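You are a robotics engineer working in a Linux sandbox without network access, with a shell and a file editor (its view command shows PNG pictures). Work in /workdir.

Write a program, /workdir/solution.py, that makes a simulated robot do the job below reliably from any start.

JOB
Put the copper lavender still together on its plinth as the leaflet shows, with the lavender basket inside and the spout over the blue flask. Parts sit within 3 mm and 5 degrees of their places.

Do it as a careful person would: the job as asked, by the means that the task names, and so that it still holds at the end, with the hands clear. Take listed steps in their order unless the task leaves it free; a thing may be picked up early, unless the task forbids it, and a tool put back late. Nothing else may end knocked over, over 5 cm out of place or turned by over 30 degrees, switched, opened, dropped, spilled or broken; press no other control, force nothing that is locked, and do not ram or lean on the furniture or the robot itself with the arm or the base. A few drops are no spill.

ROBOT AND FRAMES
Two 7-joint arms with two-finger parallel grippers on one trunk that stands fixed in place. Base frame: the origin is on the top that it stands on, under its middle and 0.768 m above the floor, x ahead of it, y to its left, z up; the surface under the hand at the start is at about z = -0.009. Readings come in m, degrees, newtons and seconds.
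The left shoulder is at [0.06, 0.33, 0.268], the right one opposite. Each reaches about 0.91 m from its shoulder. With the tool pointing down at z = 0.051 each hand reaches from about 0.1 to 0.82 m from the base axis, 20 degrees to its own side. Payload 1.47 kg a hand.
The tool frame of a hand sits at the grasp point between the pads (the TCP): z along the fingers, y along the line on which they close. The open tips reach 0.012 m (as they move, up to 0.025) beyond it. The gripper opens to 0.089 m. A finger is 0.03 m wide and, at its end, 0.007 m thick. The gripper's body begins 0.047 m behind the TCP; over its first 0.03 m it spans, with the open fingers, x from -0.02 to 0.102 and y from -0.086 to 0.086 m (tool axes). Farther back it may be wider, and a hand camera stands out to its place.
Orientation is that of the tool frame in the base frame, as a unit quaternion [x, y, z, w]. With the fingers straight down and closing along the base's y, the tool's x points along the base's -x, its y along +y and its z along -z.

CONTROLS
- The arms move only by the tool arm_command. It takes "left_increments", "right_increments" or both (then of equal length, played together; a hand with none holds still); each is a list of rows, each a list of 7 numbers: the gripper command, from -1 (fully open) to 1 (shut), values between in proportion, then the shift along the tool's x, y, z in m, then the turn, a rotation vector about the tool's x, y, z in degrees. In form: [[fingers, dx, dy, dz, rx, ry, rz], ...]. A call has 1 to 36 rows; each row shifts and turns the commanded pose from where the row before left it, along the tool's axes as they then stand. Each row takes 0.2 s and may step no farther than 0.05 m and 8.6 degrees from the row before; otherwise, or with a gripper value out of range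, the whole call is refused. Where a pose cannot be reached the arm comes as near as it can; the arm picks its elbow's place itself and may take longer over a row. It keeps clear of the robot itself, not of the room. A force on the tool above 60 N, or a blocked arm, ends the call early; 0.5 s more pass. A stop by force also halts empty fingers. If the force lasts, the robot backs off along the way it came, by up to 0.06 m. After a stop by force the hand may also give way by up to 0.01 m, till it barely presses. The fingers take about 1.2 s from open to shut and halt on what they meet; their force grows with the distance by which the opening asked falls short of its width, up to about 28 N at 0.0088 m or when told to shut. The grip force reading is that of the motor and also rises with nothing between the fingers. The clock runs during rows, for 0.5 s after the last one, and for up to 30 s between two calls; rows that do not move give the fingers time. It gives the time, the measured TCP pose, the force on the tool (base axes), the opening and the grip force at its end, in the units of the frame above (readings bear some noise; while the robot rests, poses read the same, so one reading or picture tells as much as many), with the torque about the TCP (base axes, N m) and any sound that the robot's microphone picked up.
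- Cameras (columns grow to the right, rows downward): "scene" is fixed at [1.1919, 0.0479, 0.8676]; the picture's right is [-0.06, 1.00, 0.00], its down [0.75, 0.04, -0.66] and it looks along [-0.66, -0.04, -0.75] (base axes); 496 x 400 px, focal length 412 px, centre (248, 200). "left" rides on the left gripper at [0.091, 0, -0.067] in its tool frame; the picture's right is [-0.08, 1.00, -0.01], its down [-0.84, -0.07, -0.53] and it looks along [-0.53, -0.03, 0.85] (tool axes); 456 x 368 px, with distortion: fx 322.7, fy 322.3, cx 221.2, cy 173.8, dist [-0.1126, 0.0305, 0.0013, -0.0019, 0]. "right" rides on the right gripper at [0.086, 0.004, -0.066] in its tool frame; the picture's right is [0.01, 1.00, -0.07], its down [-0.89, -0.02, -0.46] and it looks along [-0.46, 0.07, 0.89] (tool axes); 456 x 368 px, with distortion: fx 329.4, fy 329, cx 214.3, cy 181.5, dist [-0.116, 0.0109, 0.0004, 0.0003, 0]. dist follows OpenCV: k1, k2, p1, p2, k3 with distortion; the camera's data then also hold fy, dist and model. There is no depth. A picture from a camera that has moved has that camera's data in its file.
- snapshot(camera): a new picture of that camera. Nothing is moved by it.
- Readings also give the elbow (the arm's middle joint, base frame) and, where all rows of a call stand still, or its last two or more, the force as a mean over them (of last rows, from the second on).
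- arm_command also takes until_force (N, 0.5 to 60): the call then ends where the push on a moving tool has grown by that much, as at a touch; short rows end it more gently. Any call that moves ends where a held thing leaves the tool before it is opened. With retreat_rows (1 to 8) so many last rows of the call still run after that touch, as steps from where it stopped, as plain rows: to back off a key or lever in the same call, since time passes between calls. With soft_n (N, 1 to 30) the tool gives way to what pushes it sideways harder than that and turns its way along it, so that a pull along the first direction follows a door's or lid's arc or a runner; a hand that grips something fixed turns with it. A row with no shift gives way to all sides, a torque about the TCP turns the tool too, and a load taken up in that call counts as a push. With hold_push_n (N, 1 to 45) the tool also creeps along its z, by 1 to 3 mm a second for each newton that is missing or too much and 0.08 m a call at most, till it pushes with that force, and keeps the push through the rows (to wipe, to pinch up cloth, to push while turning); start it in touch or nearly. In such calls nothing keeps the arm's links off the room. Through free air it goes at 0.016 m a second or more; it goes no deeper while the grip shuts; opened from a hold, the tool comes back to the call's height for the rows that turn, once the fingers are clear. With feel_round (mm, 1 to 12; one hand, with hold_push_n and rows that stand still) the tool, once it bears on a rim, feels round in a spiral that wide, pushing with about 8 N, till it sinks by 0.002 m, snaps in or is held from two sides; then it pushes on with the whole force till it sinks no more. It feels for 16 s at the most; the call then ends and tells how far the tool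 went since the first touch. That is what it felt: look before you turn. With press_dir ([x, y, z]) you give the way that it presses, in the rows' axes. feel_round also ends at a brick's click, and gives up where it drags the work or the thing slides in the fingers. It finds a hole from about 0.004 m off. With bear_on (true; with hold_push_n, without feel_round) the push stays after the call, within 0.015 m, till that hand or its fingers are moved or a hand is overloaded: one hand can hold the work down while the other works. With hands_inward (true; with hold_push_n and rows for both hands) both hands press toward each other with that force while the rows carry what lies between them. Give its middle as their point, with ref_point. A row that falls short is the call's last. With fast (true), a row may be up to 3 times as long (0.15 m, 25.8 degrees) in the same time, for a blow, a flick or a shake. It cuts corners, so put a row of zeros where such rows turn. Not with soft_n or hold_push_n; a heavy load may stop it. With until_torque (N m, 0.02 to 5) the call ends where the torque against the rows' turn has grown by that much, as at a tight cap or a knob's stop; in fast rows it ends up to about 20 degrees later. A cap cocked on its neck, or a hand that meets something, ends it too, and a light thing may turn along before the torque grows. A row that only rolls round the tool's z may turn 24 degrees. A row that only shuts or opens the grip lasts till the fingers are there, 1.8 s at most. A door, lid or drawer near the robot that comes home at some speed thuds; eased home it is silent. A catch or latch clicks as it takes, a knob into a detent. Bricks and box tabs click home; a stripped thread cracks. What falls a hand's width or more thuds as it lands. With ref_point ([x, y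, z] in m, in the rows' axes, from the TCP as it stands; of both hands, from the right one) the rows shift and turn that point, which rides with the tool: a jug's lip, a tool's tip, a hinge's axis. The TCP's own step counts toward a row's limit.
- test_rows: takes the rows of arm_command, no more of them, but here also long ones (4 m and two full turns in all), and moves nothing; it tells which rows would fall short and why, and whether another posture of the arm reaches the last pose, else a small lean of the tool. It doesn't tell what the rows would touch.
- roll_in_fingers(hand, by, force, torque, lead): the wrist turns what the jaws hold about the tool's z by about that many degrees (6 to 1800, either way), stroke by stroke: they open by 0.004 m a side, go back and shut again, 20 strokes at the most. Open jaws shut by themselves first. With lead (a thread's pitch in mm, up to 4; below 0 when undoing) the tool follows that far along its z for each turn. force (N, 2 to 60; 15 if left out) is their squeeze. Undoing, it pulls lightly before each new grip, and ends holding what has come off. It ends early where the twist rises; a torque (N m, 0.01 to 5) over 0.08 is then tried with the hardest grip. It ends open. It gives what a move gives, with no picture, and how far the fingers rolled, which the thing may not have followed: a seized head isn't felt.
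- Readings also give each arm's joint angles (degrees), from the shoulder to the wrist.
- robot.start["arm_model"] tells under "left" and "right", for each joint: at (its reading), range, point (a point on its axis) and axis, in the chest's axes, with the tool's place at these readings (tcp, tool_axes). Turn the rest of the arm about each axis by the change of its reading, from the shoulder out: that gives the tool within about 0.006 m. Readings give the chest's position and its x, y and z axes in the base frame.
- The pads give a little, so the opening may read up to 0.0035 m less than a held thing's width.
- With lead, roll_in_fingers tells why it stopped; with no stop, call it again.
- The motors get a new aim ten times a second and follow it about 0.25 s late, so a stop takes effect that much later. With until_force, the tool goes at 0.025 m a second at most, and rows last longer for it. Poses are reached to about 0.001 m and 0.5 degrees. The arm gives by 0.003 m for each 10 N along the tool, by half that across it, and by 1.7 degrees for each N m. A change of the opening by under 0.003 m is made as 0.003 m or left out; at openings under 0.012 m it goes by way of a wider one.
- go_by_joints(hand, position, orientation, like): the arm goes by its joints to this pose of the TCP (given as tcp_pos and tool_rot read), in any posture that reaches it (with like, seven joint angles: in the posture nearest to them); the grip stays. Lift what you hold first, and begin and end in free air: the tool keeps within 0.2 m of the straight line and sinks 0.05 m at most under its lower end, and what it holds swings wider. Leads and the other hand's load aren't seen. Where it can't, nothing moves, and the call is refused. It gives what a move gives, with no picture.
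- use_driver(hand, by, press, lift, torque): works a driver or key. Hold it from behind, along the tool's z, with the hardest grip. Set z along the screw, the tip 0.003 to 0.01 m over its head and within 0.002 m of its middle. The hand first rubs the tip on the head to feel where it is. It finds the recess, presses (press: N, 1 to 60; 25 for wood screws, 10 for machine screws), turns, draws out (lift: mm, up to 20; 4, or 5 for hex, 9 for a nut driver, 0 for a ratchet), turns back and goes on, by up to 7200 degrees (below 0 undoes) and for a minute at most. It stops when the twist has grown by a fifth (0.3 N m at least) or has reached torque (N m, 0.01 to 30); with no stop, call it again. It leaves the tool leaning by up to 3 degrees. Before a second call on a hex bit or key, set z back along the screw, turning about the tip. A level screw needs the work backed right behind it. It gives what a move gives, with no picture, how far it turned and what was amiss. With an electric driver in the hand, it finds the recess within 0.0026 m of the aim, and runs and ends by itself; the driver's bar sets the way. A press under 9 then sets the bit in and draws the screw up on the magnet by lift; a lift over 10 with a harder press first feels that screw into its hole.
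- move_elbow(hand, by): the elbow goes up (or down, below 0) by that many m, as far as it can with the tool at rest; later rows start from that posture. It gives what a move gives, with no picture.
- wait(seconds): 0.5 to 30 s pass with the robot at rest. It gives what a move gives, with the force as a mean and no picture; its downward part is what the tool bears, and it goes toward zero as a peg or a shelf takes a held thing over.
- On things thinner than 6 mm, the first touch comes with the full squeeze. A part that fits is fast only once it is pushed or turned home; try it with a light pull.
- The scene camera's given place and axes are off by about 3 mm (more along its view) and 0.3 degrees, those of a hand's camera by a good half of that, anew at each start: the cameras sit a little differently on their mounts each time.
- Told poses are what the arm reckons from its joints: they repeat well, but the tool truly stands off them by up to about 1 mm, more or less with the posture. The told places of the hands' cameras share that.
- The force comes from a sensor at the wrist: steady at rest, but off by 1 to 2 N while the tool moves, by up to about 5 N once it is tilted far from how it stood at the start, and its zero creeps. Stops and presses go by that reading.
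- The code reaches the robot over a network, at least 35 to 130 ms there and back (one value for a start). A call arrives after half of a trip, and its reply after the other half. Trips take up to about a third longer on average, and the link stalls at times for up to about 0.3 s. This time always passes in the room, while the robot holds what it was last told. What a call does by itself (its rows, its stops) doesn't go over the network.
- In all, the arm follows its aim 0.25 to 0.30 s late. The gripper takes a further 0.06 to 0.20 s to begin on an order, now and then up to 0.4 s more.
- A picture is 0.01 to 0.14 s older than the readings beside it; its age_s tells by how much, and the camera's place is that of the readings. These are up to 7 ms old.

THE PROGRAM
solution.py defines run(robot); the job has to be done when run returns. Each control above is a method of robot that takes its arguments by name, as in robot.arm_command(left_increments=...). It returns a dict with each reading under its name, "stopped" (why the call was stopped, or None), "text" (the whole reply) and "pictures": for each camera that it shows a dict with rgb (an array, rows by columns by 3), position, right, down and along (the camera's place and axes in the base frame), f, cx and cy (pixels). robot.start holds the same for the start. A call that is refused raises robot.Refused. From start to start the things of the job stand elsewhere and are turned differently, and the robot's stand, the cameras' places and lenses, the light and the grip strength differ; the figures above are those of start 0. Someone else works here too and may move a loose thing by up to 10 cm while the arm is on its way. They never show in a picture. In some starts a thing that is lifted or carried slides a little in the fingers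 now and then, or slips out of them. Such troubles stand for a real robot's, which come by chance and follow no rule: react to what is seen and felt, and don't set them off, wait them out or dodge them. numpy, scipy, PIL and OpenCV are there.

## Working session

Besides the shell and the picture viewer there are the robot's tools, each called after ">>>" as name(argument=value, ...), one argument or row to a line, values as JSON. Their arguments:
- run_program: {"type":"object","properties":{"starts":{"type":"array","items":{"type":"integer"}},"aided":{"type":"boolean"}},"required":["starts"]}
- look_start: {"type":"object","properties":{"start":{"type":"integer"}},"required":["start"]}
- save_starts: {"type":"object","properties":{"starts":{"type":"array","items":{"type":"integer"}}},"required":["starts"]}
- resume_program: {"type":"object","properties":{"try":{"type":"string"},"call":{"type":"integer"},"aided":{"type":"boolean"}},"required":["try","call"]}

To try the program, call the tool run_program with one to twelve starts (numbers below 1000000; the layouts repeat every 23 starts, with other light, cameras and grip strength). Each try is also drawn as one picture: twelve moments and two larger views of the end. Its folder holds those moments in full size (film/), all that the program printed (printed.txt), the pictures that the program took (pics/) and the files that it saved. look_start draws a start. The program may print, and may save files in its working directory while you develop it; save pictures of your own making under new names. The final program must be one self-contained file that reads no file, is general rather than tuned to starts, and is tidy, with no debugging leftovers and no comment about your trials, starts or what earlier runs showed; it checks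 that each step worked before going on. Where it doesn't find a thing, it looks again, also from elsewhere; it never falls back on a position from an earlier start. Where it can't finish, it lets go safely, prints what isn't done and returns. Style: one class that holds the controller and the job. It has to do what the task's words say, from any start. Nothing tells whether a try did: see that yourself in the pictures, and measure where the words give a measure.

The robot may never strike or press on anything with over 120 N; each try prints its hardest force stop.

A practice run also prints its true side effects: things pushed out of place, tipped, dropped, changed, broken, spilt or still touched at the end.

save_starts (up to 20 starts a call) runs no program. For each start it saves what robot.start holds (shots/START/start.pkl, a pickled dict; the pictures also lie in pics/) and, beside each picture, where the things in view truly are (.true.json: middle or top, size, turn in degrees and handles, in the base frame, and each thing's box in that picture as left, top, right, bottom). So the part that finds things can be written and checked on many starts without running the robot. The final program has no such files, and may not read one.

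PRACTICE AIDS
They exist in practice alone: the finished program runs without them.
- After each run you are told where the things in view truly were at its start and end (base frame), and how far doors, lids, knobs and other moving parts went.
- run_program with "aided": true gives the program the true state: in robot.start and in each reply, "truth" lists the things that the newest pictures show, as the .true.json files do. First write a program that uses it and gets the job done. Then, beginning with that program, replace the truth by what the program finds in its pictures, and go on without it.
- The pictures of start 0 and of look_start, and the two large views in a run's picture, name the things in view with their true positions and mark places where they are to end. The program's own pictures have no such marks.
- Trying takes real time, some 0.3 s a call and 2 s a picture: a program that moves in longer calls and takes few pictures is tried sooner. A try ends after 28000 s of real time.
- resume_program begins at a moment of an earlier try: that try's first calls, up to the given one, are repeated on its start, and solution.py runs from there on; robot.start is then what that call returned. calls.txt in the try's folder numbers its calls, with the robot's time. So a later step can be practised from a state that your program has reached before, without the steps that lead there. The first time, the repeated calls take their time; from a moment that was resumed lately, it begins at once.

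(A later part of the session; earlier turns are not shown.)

```bash
cd /workdir && cat src/40_class.py
```

```text
class StillBuilder:
    """Drives the robot and does the job."""

    def __init__(self, robot):
        self.robot = robot
        self.reading = robot.start
        chest = frame(self.reading["chest position"], np.array(self.reading["chest axes"]).T)
        self.arms = {hand: arm_from(robot.start["arm_model"][hand], chest, hand) for hand in HANDS}
        self.trunk = np.array(MAST + [(*arm.shoulder[:2], height, 0.07) for arm in self.arms.values()
                                      for height in np.arange(0, 0.3, 0.04)])
        self.fingers = dict.fromkeys(HANDS, -1.0)
        self.mount_fix = {camera: np.eye(4) for camera in (*HANDS, "scene")}
        self.mounts = {}
        self.casts = dict.fromkeys(self.mount_fix, np.array([0, -0.1, 4.8]))
        self.scale = np.ones(2)
        self.poses = {}
        self.last_seen = {}
        self.decoys = []
        self.placed = []
        self.set_down = set()
        self.moves = Counter()
        self.shunned = []
        self.chance = np.random.default_rng(0)
        self.doubted = np.eye(4)
        self.shaken = False
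        self.held = None

    # ------------------------------------------------------------ controller

    def tool(self, hand):
        return frame(self.reading[hand + "_tcp_pos"],
                     Rotation.from_quat(self.reading[hand + "_tool_rot"]).as_matrix())

    def opening(self, hand):
        return self.reading[hand + "_gripper_width"]

    def joints(self, hand):
        return unflipped(np.array(self.reading[hand + "_joint angles"]))

    def wrench(self, hand):
        return np.r_[self.reading[hand + "_contact_force"], self.reading[hand + "_moment"]]

    def send(self, hand, rows, **options):
        """Plays rows of shifts and turns; tells whether they were stopped or fell short."""
        rows = [[self.fingers[hand], *map(float, row)] for row in rows]
        for first in range(0, len(rows), 36):
            self.note(self.robot.arm_command(**{hand + "_increments": rows[first:first + 36]}, **options))
            if self.reading["stopped"] or "out of reach" in self.reading["text"]:
                return True
        return False

    def note(self, reading):
        """Takes in a reading, listening for falls and feeling whether the load is still there."""
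        self.reading, held = reading, self.held
        self.shaken |= "thud" in reading["text"]
        if held and ("left the tool" in (reading["stopped"] or "")
                     or self.opening(held.hand) < 0.4 * held.width):
            self.poses[held.name] = self.tool(held.hand) @ held.grip
            self.lose(held.name)
            self.held, self.shaken = None, True
            raise Mishap(f"the {held.name} slipped out of the fingers")

    def drive(self, hand, tools, pace=0.04, **options):
        """Takes the tool through the poses, at most pace a row; tells whether it ended early."""
        rows, here = [], self.tool(hand)
        for there in tools:
            shift = there[:3, 3] - here[:3, 3]
            rotvec = Rotation.from_matrix(here[:3, :3].T @ there[:3, :3]).as_rotvec(degrees=True)
            count = int(max(np.linalg.norm(shift) / pace, np.linalg.norm(rotvec) / 8.4)) + 1
            for k in range(count):
                axes = here[:3, :3] @ Rotation.from_rotvec(rotvec * k / count, degrees=True).as_matrix()
                rows.append(np.r_[shift @ axes, rotvec] / count)
            here = there
        return self.send(hand, rows, **options)

    def rest(self, hand):
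        """Stands still for a moment and gives the mean force and torque."""
        self.send(hand, np.zeros((2, 6)))
        return self.wrench(hand)

    def set_fingers(self, hand, opening):
        self.fingers[hand] = float(np.clip(1 - 2 * opening / FULL_OPENING, -1, 1))

    def settle_at(self, hand, tool):
        """Trims the tool onto a pose close by."""
        for _ in range(4):
            here = self.tool(hand)
            if np.linalg.norm((here - tool)[:3, 3]) < 0.3 * MM and angle_between(here, tool) < 0.25:
                return
            self.drive(hand, [tool], pace=0.01)

    def go_by_joints(self, hand, tool):
        """Leaves the way to a pose high above the work to the robot."""
        with suppress(self.robot.Refused):
            self.note(self.robot.go_by_joints(
                hand=hand, position=tool[:3, 3].tolist(),
                orientation=Rotation.from_matrix(tool[:3, :3]).as_quat().tolist(),
                like=solve(self.arms[hand], [tool])[0][0].tolist()))

    def travel(self, hand, tool):
        """Takes a hand through free air to a pose, clear of all that is known."""
        for attempt in range(3):
            if attempt:
                self.swing_over(hand, tool if attempt == 1 else parking(hand))
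            self.drive(hand, self.route(hand, tool), pace=0.049)
            if self.arrived(hand, tool):
                return self.lift_elbow(hand)
            if "force" in (self.reading["stopped"] or ""):
                self.shaken = True
                break
        self.shunned.append((hand, tool))
        raise Mishap(f"the {hand} hand did not get to its pose")

    def swing_over(self, hand, tool):
        """Takes a hand up and across to above a pose, into the posture that the plans count on."""
        arm = self.arms[hand]
        height = ABOVE_ALL + (0.12 if self.held and self.held.hand == hand else 0)
        up = self.raised(hand, self.tool(hand), self.joints(hand), height)[0]
        over = self.raised(hand, tool, solve(arm, [tool])[0][0], height)[0]
        self.drive(hand, self.route(hand, up) if self.poses else [up])
        if min(self.tool(hand)[2, 3], over[2, 3]) > height - 0.03 or not self.poses:
            self.go_by_joints(hand, over)

    def lift_elbow(self, hand):
        arm = self.arms[hand]
        planned = forward(arm, solve(arm, [self.tool(hand)])[0])[1][0, 3]
        if planned[2] - self.reading[hand + "_elbow"][2] > 0.01:
            with suppress(self.robot.Refused):
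                self.note(self.robot.move_elbow(hand=hand, by=0.3))

    def bad_record(self, hand, tools):
        """A cost for poses like those at which this hand has already failed."""
        cost = np.zeros(len(tools))
        for failed in (tool for culprit, tool in self.shunned if culprit == hand):
            cost += 4 * ((np.linalg.norm(tools[:, :3, 3] - failed[:3, 3], axis=1) < 0.1)
                         & (np.sum(tools[:, :3, :3] * failed[:3, :3], (1, 2)) > 2.7))
        return cost

    def arrived(self, hand, tool):
        here = self.tool(hand)
        return np.linalg.norm((here - tool)[:3, 3]) < 4 * MM and angle_between(here, tool) < 2

    def park(self, hand):
        if not self.arrived(hand, parking(hand)):
            self.travel(hand, parking(hand))
            if abs(self.reading[hand + "_joint angles"][2]) > 15:
                self.go_by_joints(hand, parking(hand))

    def snapshot(self, camera):
        return self.make_view(camera, self.robot.snapshot(camera=camera)["pictures"][camera])

    # ------------------------------------------------------------ planning

    def points_of(self, name, pose):
        return moved(pose @ self.size_of(name), SKINS[name][0])

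    def on_station(self, place):
        """The upright pose at a place given in the station's nominal mm."""
        return self.poses["station"] @ frame(moved(self.size_of("station"), place))

    def table_height(self):
        return self.on_station(BOARD.low)[2, 3]

    def in_station(self, points):
        return moved(inverse(self.poses["station"] @ self.size_of("station")), points)

    def intrusion(self, tools):
        """How deep each pose takes a hand into the space round the board, where other things stand."""
        reach = 0.1 if self.held else 0.02
        corners = np.array([(0, 0.05, reach), (0, -0.05, reach), (0.12, 0, -0.05), (0, 0, -0.12),
                            (0, 0, -0.25)])
        points = corners @ tools[:, :3, :3].transpose(0, 2, 1) + tools[:, None, :3, 3]
        tallest = np.interp(beyond(BOARD, self.in_station(points)), (35, 60, 120), (0, 0.19, 0.28))
        return np.maximum(tallest - points[..., 2] + [0, 0, 0, 0.05, 0.06], 0).max(1)

    def surroundings(self, hand, without=None, alone=False):
        """What a hand has to keep clear of: the things as points and the robot as balls.

        With alone, the other arm is taken to be parked.
        """
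        skipped = (without, self.held and self.held.name)
        points = np.vstack([self.points_of(name, pose) for name, pose in self.poses.items()
                            if name not in skipped])
        other = other_hand(hand)
        tool = parking(other) if alone else self.tool(other)
        joints = solve(self.arms[other], [tool])[0] if alone else self.joints(other)
        balls = np.vstack([self.trunk, arm_balls(self.arms[other], joints)[0] + [0, 0, 0, ARMS_APART],
                           [*moved(tool, (0.02, 0, -0.07)), 0.11 + ARMS_APART]])
        return SimpleNamespace(tree=cKDTree(points), balls=balls)

    def gaps(self, hand, tools, joints, opening, around, load=None, far=0.04):
        """For each pose, how far the hand, its load and the arm are from anything, up to far."""
        tools = np.asarray(tools)
        points = hand_skin(round(opening / MM))
        if load is not None:
            points = np.vstack([points, load])
        points = points @ tools[:, :3, :3].transpose(0, 2, 1) + tools[:, None, :3, 3]
        links = arm_balls(self.arms[hand], joints)
        centres, radii = links[..., :3], links[..., 3]
        link_gaps = around.tree.query(centres, distance_upper_bound=0.16)[0] - radii
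        return np.min(np.broadcast_arrays(
            far, around.tree.query(points, distance_upper_bound=far)[0].min(1),
            points[..., 2].min(1) - self.table_height(),
            ball_gap(points[:, ::5], around.balls).min(1) / 2,
            link_gaps[:, :4].min(1) + 0.03, link_gaps[:, 4:].min(1) / 2,
            (ball_gap(centres, around.balls) - radii)[:, 8:].min(1) / 2), axis=0)

    def raised(self, hand, tool, joints, height, aside=(0, 0)):
        """The pose and joints nearest to these with the TCP at least that high, and so far aside."""
        if tool[2, 3] >= height and not any(aside):
            return tool, joints
        arm, shift = self.arms[hand], np.r_[aside, max(height - tool[2, 3], 0)]
        inward = unit((arm.shoulder - tool[:3, 3]) * [1, 1, 0])
        tools = [frame(shift + inward * pull) @ tool for pull in sorted(np.arange(-0.2, 0.3, 0.02), key=abs)]
        solved, reached = solve(arm, tools, joints)
        best = np.argmin(np.where(reached, strain(solved) + 0.3 * np.arange(len(tools)), np.inf))
        return (tools[best], solved[best]) if reached[best] else (tool, joints)

    def leg(self, hand, start, end):
        """Poses a row apart between two (pose, joints), on a straight line if the arm can."""
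        arm, (here, first), (there, last) = self.arms[hand], start, end
        pace, spin = (0.03, 7.0) if self.held else (0.042, 8.0)
        curve_poses = forward(arm, np.linspace(first, last, 9))[0]
        turned = sum(map(angle_between, curve_poses, curve_poses[1:]))
        count = int(max(np.linalg.norm((there - here)[:3, 3]) / pace, turned / spin)) + 1
        joints = np.linspace(first, last, count + 1)[1:]
        tools = forward(arm, joints)[0]
        tools[-1] = there
        straight = tools.copy()
        straight[:, :3, 3] = np.linspace(here[:3, 3], there[:3, 3], count + 1)[1:]
        solved, reached = solve(arm, straight, joints)
        return (straight, solved) if reached.all() else (tools, joints)

    def route(self, hand, tool):
        """The poses along the lowest clear way to a pose; none if there is no such way."""
        (joints,), (reached,) = solve(self.arms[hand], [tool])
        if not reached:
            return []
        start, end = (self.tool(hand), self.joints(hand)), (tool, joints)
        around, load = self.surroundings(hand), None
        opening = max(self.opening(hand), (1 - self.fingers[hand]) * FULL_OPENING / 2)
        if self.held and self.held.hand == hand:
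            load = self.points_of(self.held.name, self.held.grip)[::3]
        ends = np.array([start[0], tool])
        end_gaps = self.gaps(hand, ends, [start[1], joints], opening, around, load)
        lowest = ends[:, 2, 3].min()
        direct = [(height, (0, 0), (0, 0)) for height in np.arange(lowest, lowest + 0.45, 0.035)]
        detours = [(height, *self.chance.normal(0, 0.06, (2, 2))) for height in np.linspace(lowest, 0.5, 70)]
        best = (-0.015, [])
        for count, (height, first, last) in enumerate(direct + detours):
            stops = [start, self.raised(hand, *start, height, first),
                     self.raised(hand, *end, height, last), end]
            legs = [self.leg(hand, a, b) for a, b in zip(stops, stops[1:]) if a[0] is not b[0]]
            tools, postures = (np.concatenate(column) for column in zip(*legs))
            from_ends = np.linalg.norm(tools[:, None, :3, 3] - ends[:, :3, 3], axis=2)
            wanted = np.minimum((end_gaps + 0.15 * from_ends - 0.004).min(1), 0.022)
            margin = np.min(self.gaps(hand, tools, postures, opening, around, load, 0.025) - wanted)
            granted = np.max(self.intrusion(ends) * (from_ends < 0.2), 1) + 0.02
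            margin = min(margin, 0) - np.max((self.intrusion(tools) - granted).clip(0, 0.12)) / 15
            best = max(best, (margin, tools), key=lambda option: option[0])
            if best[0] > -0.0001 * (1 + count / 2):
                break
        return best[1]

    def stances(self, hand, target, distance, slant, unlike, along):
        """Costs, tool poses, joints and eyes of the ways in which a hand can look at a point."""
        ways = grid(np.arange(0, 360, 20), slant + np.array([-30, -15, 0, 15, 30]), (1, 1.25, 1.6, 2.1))
        dip = np.degrees(np.arccos(self.mounts[hand][2, 2]))
        tools = np.array([hand_attitude(heading, tip - dip) for heading, tip, _ in ways])
        cameras = tools @ self.mounts[hand]
        sights = cameras[:, :3, 2]
        eyes = target - distance * ways[:, 2:] * sights
        tools[:, :3, 3] = eyes - cameras[:, :3, 3]
        joints, reached = solve(self.arms[hand], tools)
        cost = (strain(joints) + np.abs(ways[:, 1] - slant) / 25 + 4 * ways[:, 2]
                + np.abs(joints - self.joints(hand)).max(1) / 150 + self.bad_record(hand, tools)
                + 40 * self.intrusion(tools)
                + 1.5 * (not self.arrived(other_hand(hand), parking(other_hand(hand)))))
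        for view in unlike:
            likeness = sights @ unit(target - view.pose[:3, 3])
            cost += np.maximum(45 - np.degrees(np.arccos(likeness.clip(-1, 1))), 0) / 8
        if along is not None:
            cost += 8 * np.linalg.norm(sights[:, None] - unit(np.array(along)), axis=2).min(1)
        return [(cost[k], hand, tools[k], joints[k], eyes[k])
                for k in np.flatnonzero(reached & (tools[:, 2, 3] > 0.15))]

    def look(self, target, distance, slant, hands=HANDS, unlike=(), along=None):
        """A picture of a point from a hand, about slant degrees off the vertical.

        It is taken from another side than the views in unlike and, if along is given, as
        nearly along one of those directions as can be.
        """
        options = [way for hand in hands for way in self.stances(hand, target, distance, slant, unlike, along)]
        around = {hand: self.surroundings(hand, alone=not self.held) for hand in hands}
        best = (np.inf, None, None)
        for cost, hand, tool, joints, eye in sorted(options, key=lambda option: option[0]):
            if cost > best[0]:
                break
            sight = np.linspace(eye, target + 0.075 * unit(eye - target), 12)
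            cost += 8 * (around[hand].tree.query(sight)[0].min() < 0.01)
            if cost < best[0] and self.gaps(hand, [tool], joints, FULL_OPENING, around[hand])[0] > 0.025:
                best = (cost, hand, tool)
        _, hand, tool = best
        if not hand:
            raise Mishap("no place was found to look from")
        if not self.held:
            self.park(other_hand(hand))
        self.set_fingers(hand, FULL_OPENING)
        self.travel(hand, tool)
        self.rest(hand)
        return self.snapshot(hand)

    def grasps_of(self, name):
        """All grasps of a part: the tool's pose in the part's frame, the widths and a cost."""
        wide, high = self.scale * MM
        for family in PARTS[name].grips:
            width = family.width * wide
            opening = min(width + family.spare * MM, FULL_OPENING)
            boxes = hand_boxes(opening)
            leans = np.r_[0:25:5, 30:family.lean + 1:10, family.lean]
            leans = np.unique(np.outer(leans[leans <= family.lean], (-1, 1)))
            for yaw, lean, side in grid(family.yaws or np.arange(0, 360, 15), leans,
                                        (-1, 1) if family.at[1] else (1,)):
                sine, cosine = np.sin(np.radians(lean)), np.cos(np.radians(lean))
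                lacking = family.floor - (family.height - family.depth * cosine - 15.5 * abs(sine))
                aside = np.clip(lacking / max(abs(sine), 1e-6), 0, 8) * np.sign(lean)
                height = family.height + max(lacking - abs(aside * sine), 0)
                tool = (frame((family.at[0] * wide, 0, height * high)) @ hand_attitude(yaw, lean)
                        @ frame((-aside * MM, side * family.at[1] * wide,
                                 family.depth * MM - finger_tip(width))))
                own = self.points_of(name, inverse(tool))[::4, None]
                if not np.any(np.all((own > boxes[:, 0] - 2 * MM) & (own < boxes[:, 1] + 2 * MM), 2)):
                    yield SimpleNamespace(tool=tool, width=width, wide=opening,
                                          cost=family.cost + abs(lean) / 15 + abs(aside) / 6)

    def choose_grasp(self, name, goals, sink):
        """The best hand, grasp and goal to take a part from where it is to one of the goals."""
        grasps = list(self.grasps_of(name))
        offsets = np.array([grasp.tool for grasp in grasps])
        picks, puts = self.poses[name] @ offsets, np.array(goals) @ offsets[:, None]
        options = []
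        for hand in HANDS:
            cost = (np.array([grasp.cost for grasp in grasps]) + 12 * self.intrusion(picks)
                    + self.reach_cost(hand, picks) + self.reach_cost(hand, lifted(picks, 0.03))
                    + 0.3 * self.reach_cost(hand, backed(picks, APPROACH)) + self.bad_record(hand, picks))
            usable = np.flatnonzero(np.isfinite(cost))
            if len(usable):
                cost = (cost[usable, None] + self.reach_cost(hand, puts[usable])
                        + self.reach_cost(hand, lifted(puts[usable], sink + HOVER)))
                options += [(cost[i, k], hand, usable[i], k) for i, k in np.argwhere(np.isfinite(cost))]
        around = {hand: self.surroundings(hand, without=name, alone=True) for hand in HANDS}
        known = {}

        def crowding(hand, tool, opening):
            key = (hand, round(opening, 3), *tool[:3].round(3).flat)
            if key not in known:
                tools = [tool, backed(tool, 0.03), backed(tool, APPROACH)]
                gap = self.gaps(hand, tools, solve(self.arms[hand], tools)[0], opening,
                                around[hand], far=0.02)
                known[key] = np.sum(0.02 / gap - 1) / 1.5 if gap.min() > 2.5 * MM else np.inf
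            return known[key]

        best = SimpleNamespace(cost=np.inf)
        for cost, hand, i, k in sorted(options):
            if cost > best.cost or len(known) > (250 if best.cost < np.inf else 2500):
                break
            cost += crowding(hand, picks[i], grasps[i].wide)
            if cost < best.cost:
                cost += crowding(hand, puts[i, k], grasps[i].width + RELEASE)
            if cost < best.cost:
                best = SimpleNamespace(cost=cost, hand=hand, grasp=grasps[i], goal=goals[k], sink=sink)
        return best

    def reach_cost(self, hand, tools):
        """The arm's strain at each of an array of poses; infinite where it does not reach."""
        flat = tools.reshape(-1, 4, 4)
        _, first, back = np.unique(flat.round(4) + 0.0, axis=0, return_index=True, return_inverse=True)
        joints, reached = solve(self.arms[hand], flat[first])
        return np.where(reached, strain(joints) / 2, np.inf)[back].reshape(tools.shape[:-2])

    def free_spots(self, name):
        """A few handy spots on the board with room to set a part down."""
        spots = self.ground(grid(np.arange(-380, 381, 20), np.arange(-160, 71, 20), [0]))
        things = np.vstack([self.points_of(other, pose) for other, pose in self.poses.items() if other != name])
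        standing = things[things[:, 2] > self.poses["station"][2, 3] + 5 * MM]
        room = cKDTree(standing[:, :2]).query(spots[:, :2])[0] - np.abs(SKINS[name][0][:, 0]).max() * MM
        cost = (np.linalg.norm(spots - self.place_of(name)[:3, 3], axis=1) - 4 * room.clip(max=0.06)
                + 0.5 * np.linalg.norm(spots - self.poses[name][:3, 3], axis=1))
        chosen = []
        for k in np.argsort(cost):
            if room[k] > 0.015 and all(np.linalg.norm(spots[k] - spot) > 0.09 for spot in chosen):
                chosen.append(spots[k])
        return chosen[:5]

    def plan_aside(self, name):
        """A move that sets a part down on the board, as nearly upright as one grasp allows."""
        if name == "pipe":
            return self.choose_grasp(name, [self.on_station(PIPE_REST)], PARTS[name].sink * MM)
        spots = self.free_spots(name)
        for tilt in (0, 25, 88):
            goals = []
            for yaw in range(0, 360, 30):
                attitude = turn("z", yaw) @ turn("y", tilt)
                foot = [*self.middle(name, attitude)[:2], self.points_of(name, attitude)[:, 2].min()]
                goals += [frame(spot - foot) @ attitude for spot in spots]
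            plan = self.choose_grasp(name, goals, 0)
            if plan.cost < np.inf:
                break
        return plan

    def plan_move(self, name):
        """The move that takes a part to its seat or, where that is awkward, somewhere handier."""
        goal = self.aim_for(name)
        goals = [goal @ turn("z", yaw) for yaw in ([0] if name in KEYED else range(0, 360, 15))]
        plan = self.choose_grasp(name, goals, PARTS[name].sink * MM * self.scale[1])
        if plan.cost > 9 or tilt_of(self.poses[name]) > 35:
            aside = self.plan_aside(name)
            if aside.cost < plan.cost + (10 if tilt_of(self.poses[name]) > 35 else -6):
                plan = aside
        return plan
```

```bash
cd /workdir && cat src/43_track.py src/45_job.py
```

```text
    # ------------------------------------------------------------ keeping track

    def find_station(self, views):
        """Finds the board with the plinth, looking from above as well if need be."""
        for hand in (*HANDS, None):
            self.scale, self.mount_fix = np.ones(2), {camera: np.eye(4) for camera in self.mount_fix}
            guess = (self.spot_station(views), doubt_of(15, 6, 0.01, 3))
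            self.poses = self.fit(views, {"station": guess}, (8, 5, 3, 2, 1.5, 1), calibrate=True)
            if self.agreement("station", views, self.poses["station"]).mean() > POOR_MATCH:
                return
            if hand:
                above = frame((0.55, 0, 0.42)) @ hand_attitude(180, -30)
                self.go_by_joints(hand, above)
                views.append(self.snapshot(hand))
                self.go_by_joints(hand, parking(hand))
        self.poses = {}
        raise Mishap("the plinth was not found")

    def sweep(self):
        """Pictures of the whole board from above."""
        views = []
        for side in (-1, 1):
            for x, y in ((380, 30), (330, -150), (120, -110)):
                with suppress(Mishap):
                    views.append(self.look(self.on_station((side * x, y, 0))[:3, 3], 0.4, 5))
        for hand in HANDS:
            self.park(hand)
        return views + [self.snapshot("scene")]

    def survey(self):
        """Finds everything, and measures the kit's size and how the cameras sit."""
        views = [self.make_view(*shown) for shown in self.robot.start["pictures"].items()]
        for hand in HANDS:
            self.swing_over(hand, parking(hand))
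            self.mounts[hand] = inverse(self.tool(hand)) @ self.snapshot(hand).told
        views.append(self.snapshot("scene"))
        self.find_station(views)
        self.learn_colours(views)
        self.take_stock(views, ["leaflet"])
        views = self.sweep()
        self.calibrate(views, ["station"])
        self.learn_colours(views)
        self.take_stock(views, SEARCH_ORDER)
        for hand in HANDS:
            close = []
            for x, slant in ((-20, 0), (-60, 30), (0, 45)):
                with suppress(Mishap):
                    close.append(self.look(self.on_station((x, 0, 40))[:3, 3], 0.25, slant, [hand], close))
            views += close
        self.calibrate(views, ["station"])
        self.calibrate(views, [name for name in self.poses if name != "leaflet"], (1.5, 1, 0.7, 0.6))

    def calibrate(self, views, names, spreads=(6, 4, 2.5, 1.5, 1, 0.7)):
        guesses = {name: (self.poses[name], doubt_of(4, 4, 2 if name in PARTS else 0.01, 1)) for name in names}
        self.poses.update(self.fit(views, guesses, spreads, calibrate=True))

    def lose(self, name):
        self.set_down.discard(name)
        if name in self.poses:
            self.last_seen[name] = self.middle(name, self.poses.pop(name))

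    def take_stock(self, views, names, near=None):
        for name in names:
            self.lose(name)
        for name in names:
            match = self.search(name, views, near)
            if match.quality > POOR_MATCH:
                self.poses[name] = match.pose

    def notice_moves(self, view):
        """Notes the parts that a picture no longer shows in their places; tells whether there are any."""
        gone = []
        for name in PARTS:
            if name in self.poses and COVERED_BY.get(name) not in self.placed:
                inner, paints, _ = probes(name)
                points = moved(self.poses[name] @ self.size_of(name), inner)
                others = {other: pose for other, pose in self.poses.items() if other != name}
                shown = self.unhidden(view, points, others)
                if (shown.mean() > 0.6 and self.paint_at(view, points[None, shown], paints[shown])[0] < 0.12
                        and self.agreement(name, [view], self.poses[name], spread=2).mean() < POOR_MATCH):
                    gone.append(name)
        for name in gone:
            if name in self.placed:
                self.shaken = True
            else:
                self.lose(name)
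        return any(name not in self.placed for name in gone)

    def seek(self, name, widely):
        """Looks for a part about where it was last seen and then, if widely, everywhere."""
        if name in self.last_seen:
            near = self.ground(self.in_station([self.last_seen[name]]))[0]
            views = [self.look(near, 0.36, 5)]
            views.append(self.look(near, 0.36, 35, unlike=views))
            self.take_stock(views, [name], near)
            del self.last_seen[name]
        if widely and name not in self.poses:
            self.take_stock(self.sweep(), [other for other in SEARCH_ORDER if other not in self.placed])

    def close_views(self, name):
        """Pictures of a part from close by and from the sides that show its pose best."""
        pose = self.poses[name]
        target = self.middle(name, pose)
        if name == "coil":
            views = [self.look(target, 0.2, 15, along=[pose[:3, :3] @ (-0.3, -0.13, -1)])]
            if name not in self.set_down:
                views.append(self.look(target, 0.2, 15, along=[pose[:3, :3] @ (0.3, 0.13, -1)]))
                pose = self.match(name, views, pose, doubt_of(4, 1, 2, 1), spin=True).pose
            if angle_between(pose, self.poses[name]) > 30:
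                views.append(self.look(target, 0.2, 15, along=[pose[:3, :3] @ (-0.3, -0.13, -1)]))
        else:
            views = [self.look(target, 0.2, 5 if target[2] < 0.08 else 25)]
        broadside = [side * pose[:3, 1] - UP for side in (-1, 1)] if name == "pipe" else None
        for slant in (45, 35) if name in KEYED else (45,):
            views.append(self.look(target, 0.2, slant, unlike=views, along=broadside))
        return views

    def inspect(self, name):
        """Measures a part's pose from close by; tells whether it is there."""
        views, pose = self.close_views(name), self.poses[name]
        options = dict(anchors=["station"], slack=0.5 * MM)
        spin = name != "coil" or name not in self.set_down
        match = self.match(name, views, pose, doubt_of(4, 3, 6, 6 if spin else 0.05), spin, **options)
        as_left = name in self.set_down and not self.differs(name, match.pose, 4 * MM, 6)
        if match.quality < (FAINT_MATCH if as_left else FAIR_MATCH):
            other = self.search(name, views, self.middle(name, pose))
            if other.quality > match.quality + 0.05:
                match = other
            if match.quality < (POOR_MATCH + FAIR_MATCH) / 2:
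                self.lose(name)
                return False
        pose = match.pose
        ground = self.ground(self.in_station([pose[:3, 3]]))[0]
        if name != "pipe" and tilt_of(pose) < 5 and ground[2] < self.on_station((0, 0, 1))[2, 3]:
            standing = frame(ground) @ turn("z", yaw_of(pose))
            if abs(pose[2, 3] - ground[2]) < 3 * MM:
                pose = self.fit(views, {name: (standing, doubt_of(2, 0.2, 0.01, 0.3))}, **options)[name]
        if name not in KEYED:
            pose = pose @ turn("z", np.degrees(np.arctan2(pose[2, 1], pose[2, 0])))
        self.poses[name] = pose
        self.notice_moves(views[-1])
        return name in self.poses

    def locate(self, name):
        """Finds a part's exact pose, wherever it has got to."""
        self.decoys = []
        for attempt in range(4):
            if attempt > 1 and name in self.last_seen:
                self.decoys.append(self.last_seen.pop(name))
            if name not in self.poses:
                self.seek(name, widely=True)
            if name in self.poses and self.inspect(name):
                return
        raise Mishap(f"the {name} was not found")

    def place_of(self, name):
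        return self.on_station(PARTS[name].place)

    def differs(self, name, pose, shift, angle):
        """Whether a pose is further than that from a part's known pose."""
        known = self.poses[name]
        turned = (angle_between(pose, known) if name in KEYED
                  else np.degrees(np.linalg.norm(pose[:3, 2] - known[:3, 2])))
        return np.linalg.norm(self.middle(name, pose) - self.middle(name, known)) > shift or turned > angle

    def misfit(self, name):
        """How far a part is from its place, as a share of what the job allows.

        Its seat sets its height, so that only a plainly wrong height counts.
        """
        pose, place = self.poses[name], self.place_of(name)
        shift = np.linalg.norm((self.middle(name, pose) - self.middle(name, place)) * [1, 1, 0.7])
        angle = angle_between(pose, place) if name in KEYED else tilt_of(pose)
        return max(shift / ALLOWED_SHIFT, angle / ALLOWED_ANGLE)

    def check_still(self):
        """Looks over what has been built from the top down, and strikes off what is out of place."""
        views = []
        for x in (FIRE_X, FLASK_X - 40, 0):
            views.append(self.look(self.on_station((x, 0, 110))[:3, 3], 0.3, 50, unlike=views))
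        for name in reversed(PARTS):
            if name not in self.placed or COVERED_BY.get(name) in self.placed:
                continue
            pose = self.poses[name]
            match = self.match(name, views, pose, doubt_of(2, 1, 2, 0.05 if name == "coil" else 2),
                               name == "cooling pot", anchors=["station"], slack=0.5 * MM)
            if match.quality < FAINT_MATCH or self.differs(name, match.pose, 2.5 * MM, 4):
                if not self.inspect(name) or self.misfit(name) > 1:
                    self.placed.remove(name)
        self.shaken = False

    # ------------------------------------------------------------ handling

    def aim_for(self, name):
        """A part's place, shifted towards where the parts that take it really stand."""
        def mouth(below):
            return moved(self.poses[below] @ self.size_of(below), [0, 0, HEIGHT[below]])

        place, below = self.place_of(name), PARTS[name].on
        if name == "pipe":
            neck, cup = mouth("dome"), mouth("coil")
            yaw = np.degrees(np.arctan2(*(cup - neck)[1::-1]))
            return frame([*(neck + cup)[:2] / 2, place[2, 3]]) @ turn("z", yaw)
        if below != "station":
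            place[:2, 3] += 0.5 * (mouth(below)[:2] - place[:2, 3])
        return place

    def last_look(self, name, hand):
        """A part's pose as seen on the way in, unless it or a neighbour has just been moved."""
        self.rest(hand)
        view, pose = self.snapshot(hand), self.poses[name]
        match = self.match(name, [view], pose, doubt_of(0.05 if name == "pipe" else 3, 0.05, 0.01, 0.01),
                           slack=0.3 * MM if name == "pipe" else 1e-5)
        if match.quality < POOR_MATCH or np.linalg.norm((match.pose - pose)[:3, 3]) > 4 * MM:
            seen_twice, self.doubted = np.linalg.norm((self.doubted - pose)[:3, 3]) < 2 * MM, pose
            if not seen_twice:
                raise Mishap(f"the {name} does not look to be where it was")
            return pose
        if self.notice_moves(view) or self.notice_moves(self.snapshot("scene")):
            raise Mishap("a part is no longer where it was")
        return match.pose

    def pick(self, name, hand, grasp):
        """Takes a part and lifts it clear."""
        self.park(other_hand(hand))
        self.set_fingers(hand, grasp.wide)
        self.travel(hand, backed(self.poses[name] @ grasp.tool, APPROACH))
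        pose = self.last_look(name, hand)
        tool = pose @ grasp.tool
        if self.lower(hand, tool, 8, pace=0.005) > 3 * MM:
            self.shunned.append((hand, tool))
            raise Mishap(f"the hand met something on its way to the {name}")
        self.settle_at(hand, tool)
        self.set_fingers(hand, 0)
        self.rest(hand)
        if abs(self.opening(hand) - grasp.width) > 4.5 * MM:
            self.shunned.append((hand, tool))
            self.let_go(hand, grasp.wide)
            raise Mishap(f"the fingers did not close on the {name} as they should")
        in_seat = np.linalg.norm((pose - self.place_of(name))[:2, 3]) < 0.02
        depth = PARTS[name].sink * MM if in_seat or name == "pipe" else 0
        self.held = SimpleNamespace(name=name, hand=hand, width=self.opening(hand), origin=pose,
                                    depth=depth, taken=inverse(grasp.tool), grip=inverse(grasp.tool))
        self.drive(hand, [lifted(self.tool(hand), max(depth + HOVER, 0.03))], pace=0.008)
        self.see_held()

    def see_held(self, views=()):
        """Measures how the load sits in the fingers, and gives the hand's picture."""
        held = self.held
        self.rest(held.hand)
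        tool, views = self.tool(held.hand), [self.snapshot(held.hand), *views]
        blind = held.name == "pipe" and len(views) == 1
        spread = np.array([0.01, 0.4, 0.01, 0.5, 0.01, 0.3] if blind else [1, 0.4, 1.5, 0.5, 1.5, 0.05])
        axes = np.kron(np.diag([MM, np.radians(1)]), tool[:3, :3]) * spread
        best = None
        for slide, pitch in SLIDES:
            guess = tool @ frame(-slide * MM * tool[2, :3]) @ turn("y", pitch) @ held.grip
            match = self.match(held.name, views, guess, axes @ axes.T, slack=1e-5)
            if not best or match.quality > best.quality + 0.05:
                best = match
            if best.quality > FAIR_MATCH + 0.1 or blind:
                break
        sag = (tool @ held.taken - best.pose)[2, 3]
        if -6 * MM < sag < 1.5 * MM and len(views) == 1:
            axes[2] *= 0.01
            best = self.match(held.name, views, lifted(best.pose, sag), axes @ axes.T, slack=1e-5)
        held.seen = best.quality > POOR_MATCH
        if held.seen:
            held.grip = inverse(tool) @ best.pose
        self.poses[held.name] = tool @ held.grip
        return views[0]

    def lower(self, hand, tool, force, pace):
        """Feels its way to a pose; gives how far from it the tool is held up."""
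        left = np.linalg.norm((self.tool(hand) - tool)[:3, 3])
        for _ in range(5):
            stopped = self.drive(hand, [tool], pace=pace, until_force=force)
            before, left = left, np.linalg.norm((self.tool(hand) - tool)[:3, 3])
            if not stopped or before - left < 0.7 * MM:
                break
        return left

    def put(self, goal, sink):
        """Sets the load down at a goal, which it enters by sink, and lets go once it bears."""
        held = self.held
        hand, overshoot, leeway = held.hand, 6 * MM, (3.2 if 0 < sink < 8 * MM else 4.5) * MM
        self.travel(hand, lifted(goal, sink + HOVER) @ inverse(held.grip))
        for attempt, nudge in enumerate(NUDGES):
            view = self.see_held()
            if attempt in (1, 5) or held.name == "pipe" or not held.seen:
                view = self.see_held(self.side_view())
            self.fit([view], {}, (2.5, 1.5, 1, 0.7), anchors=["station", *self.placed], slack=0.4 * MM)
            tool = frame((np.r_[nudge, 0] * MM - view.slack) * [1, 1, 0]) @ goal @ inverse(held.grip)
            self.settle_at(hand, lifted(tool, sink + 5 * MM))
            above = lifted(tool, min(sink + 5 * MM, 8 * MM))
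            if (self.lower(hand, above, 5, pace=0.003) < 2 * MM
                    and self.lower(hand, lifted(tool, -overshoot), 5, pace=0.002) < overshoot + leeway):
                self.poses[held.name] = self.tool(hand) @ held.grip
                self.set_down.add(held.name)
                self.let_go(hand, held.width + RELEASE)
                return
            self.drive(hand, [lifted(tool, sink + HOVER)], pace=0.008)
        raise Mishap(f"the {held.name} did not go down into its seat")

    def side_view(self):
        """A picture of the load from the free hand, if that finds a place to look from."""
        tool, free = self.tool(self.held.hand), other_hand(self.held.hand)
        target = self.middle(self.held.name, tool @ self.held.grip) - 0.01 * UP
        views = []
        try:
            views.append(self.look(target, 0.26, 30, [free],
                                   along=[side * tool[:3, 1] - 0.5 * UP for side in (-1, 1)]))
        except Mishap:
            if not self.held:
                raise
        self.park(free)
        return views

    def let_go(self, hand, opening):
        self.held = None
        self.set_fingers(hand, opening)
        self.rest(hand)
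        self.drive(hand, [backed(self.tool(hand), 0.05)], pace=0.012)

    def recover(self):
        """Puts back what is held and draws the hands back from whatever they are near."""
        try:
            if self.held:
                self.put(self.held.origin, self.held.depth)
        except Mishap:
            if self.held:
                name, hand = self.held.name, self.held.hand
                self.held, self.shaken = None, True
                self.lose(name)
                self.lower(hand, lifted(self.tool(hand), -self.tool(hand)[2, 3]), 5, pace=0.004)
                self.let_go(hand, self.opening(hand) + RELEASE)
        self.note(self.robot.wait(seconds=1.5))
        for hand in HANDS:
            tool = backed(self.tool(hand), 0.04)
            if tool[2, 3] < 0.3 and solve(self.arms[hand], [tool], self.joints(hand))[1][0]:
                self.drive(hand, [tool], pace=0.012)

    # ------------------------------------------------------------ the job

    def advance(self, name):
        """One step with the next part: ticks it off if it is in place, else moves it on."""
        self.locate(name)
        tries = self.moves[name]
        if self.misfit(name) < min(0.75 + 0.1 * tries, 1):
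            self.placed.append(name)
            return
        later = list(PARTS)[list(PARTS).index(name) + 1:]
        on_top = [other for other in later if other in self.placed and name != "flask"
                  and (other == "pipe" or PARTS[other].place[0] == PARTS[name].place[0])]
        for other in [other for other in self.last_seen if other not in self.poses]:
            self.seek(other, widely=False)
        if on_top:
            name = on_top[-1]
            self.placed.remove(name)
        plan = self.plan_aside(name) if on_top else self.plan_move(name)
        if plan.cost == np.inf:
            raise Mishap(f"no way was found to take hold of the {name}")
        self.pick(name, plan.hand, plan.grasp)
        self.put(plan.goal, plan.sink)
        self.moves[name] += 1

    def build(self):
        """Puts the parts on in the leaflet's order until all are seen to be in place."""
        self.survey()
        steps = Counter()
        while len(self.placed) < len(PARTS) or self.shaken:
            name = next((name for name in PARTS if name not in self.placed), "last check")
            steps[name] += 1
            if steps[name] > 12:
                raise Mishap(f"too many tries were needed for the {name}")
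            try:
                if self.shaken and self.placed:
                    self.check_still()
                else:
                    self.advance(name)
                    self.shaken = len(self.placed) == len(PARTS)
            except Mishap as mishap:
                print(f"Trying again: {mishap}.")
                self.recover()

    def work(self):
        try:
            self.build()
        except (Mishap, self.robot.Refused) as trouble:
            missing = ", ".join(name for name in PARTS if name not in self.placed) or "the last check"
            print(f"Giving up: {trouble}. Not done: {missing}.")
            self.recover()
        for hand in HANDS if self.poses else ():
            try:
                self.park(hand)
            except Mishap as mishap:
                print(f"Not parked: {mishap}.")


def run(robot):
    StillBuilder(robot).work()
```

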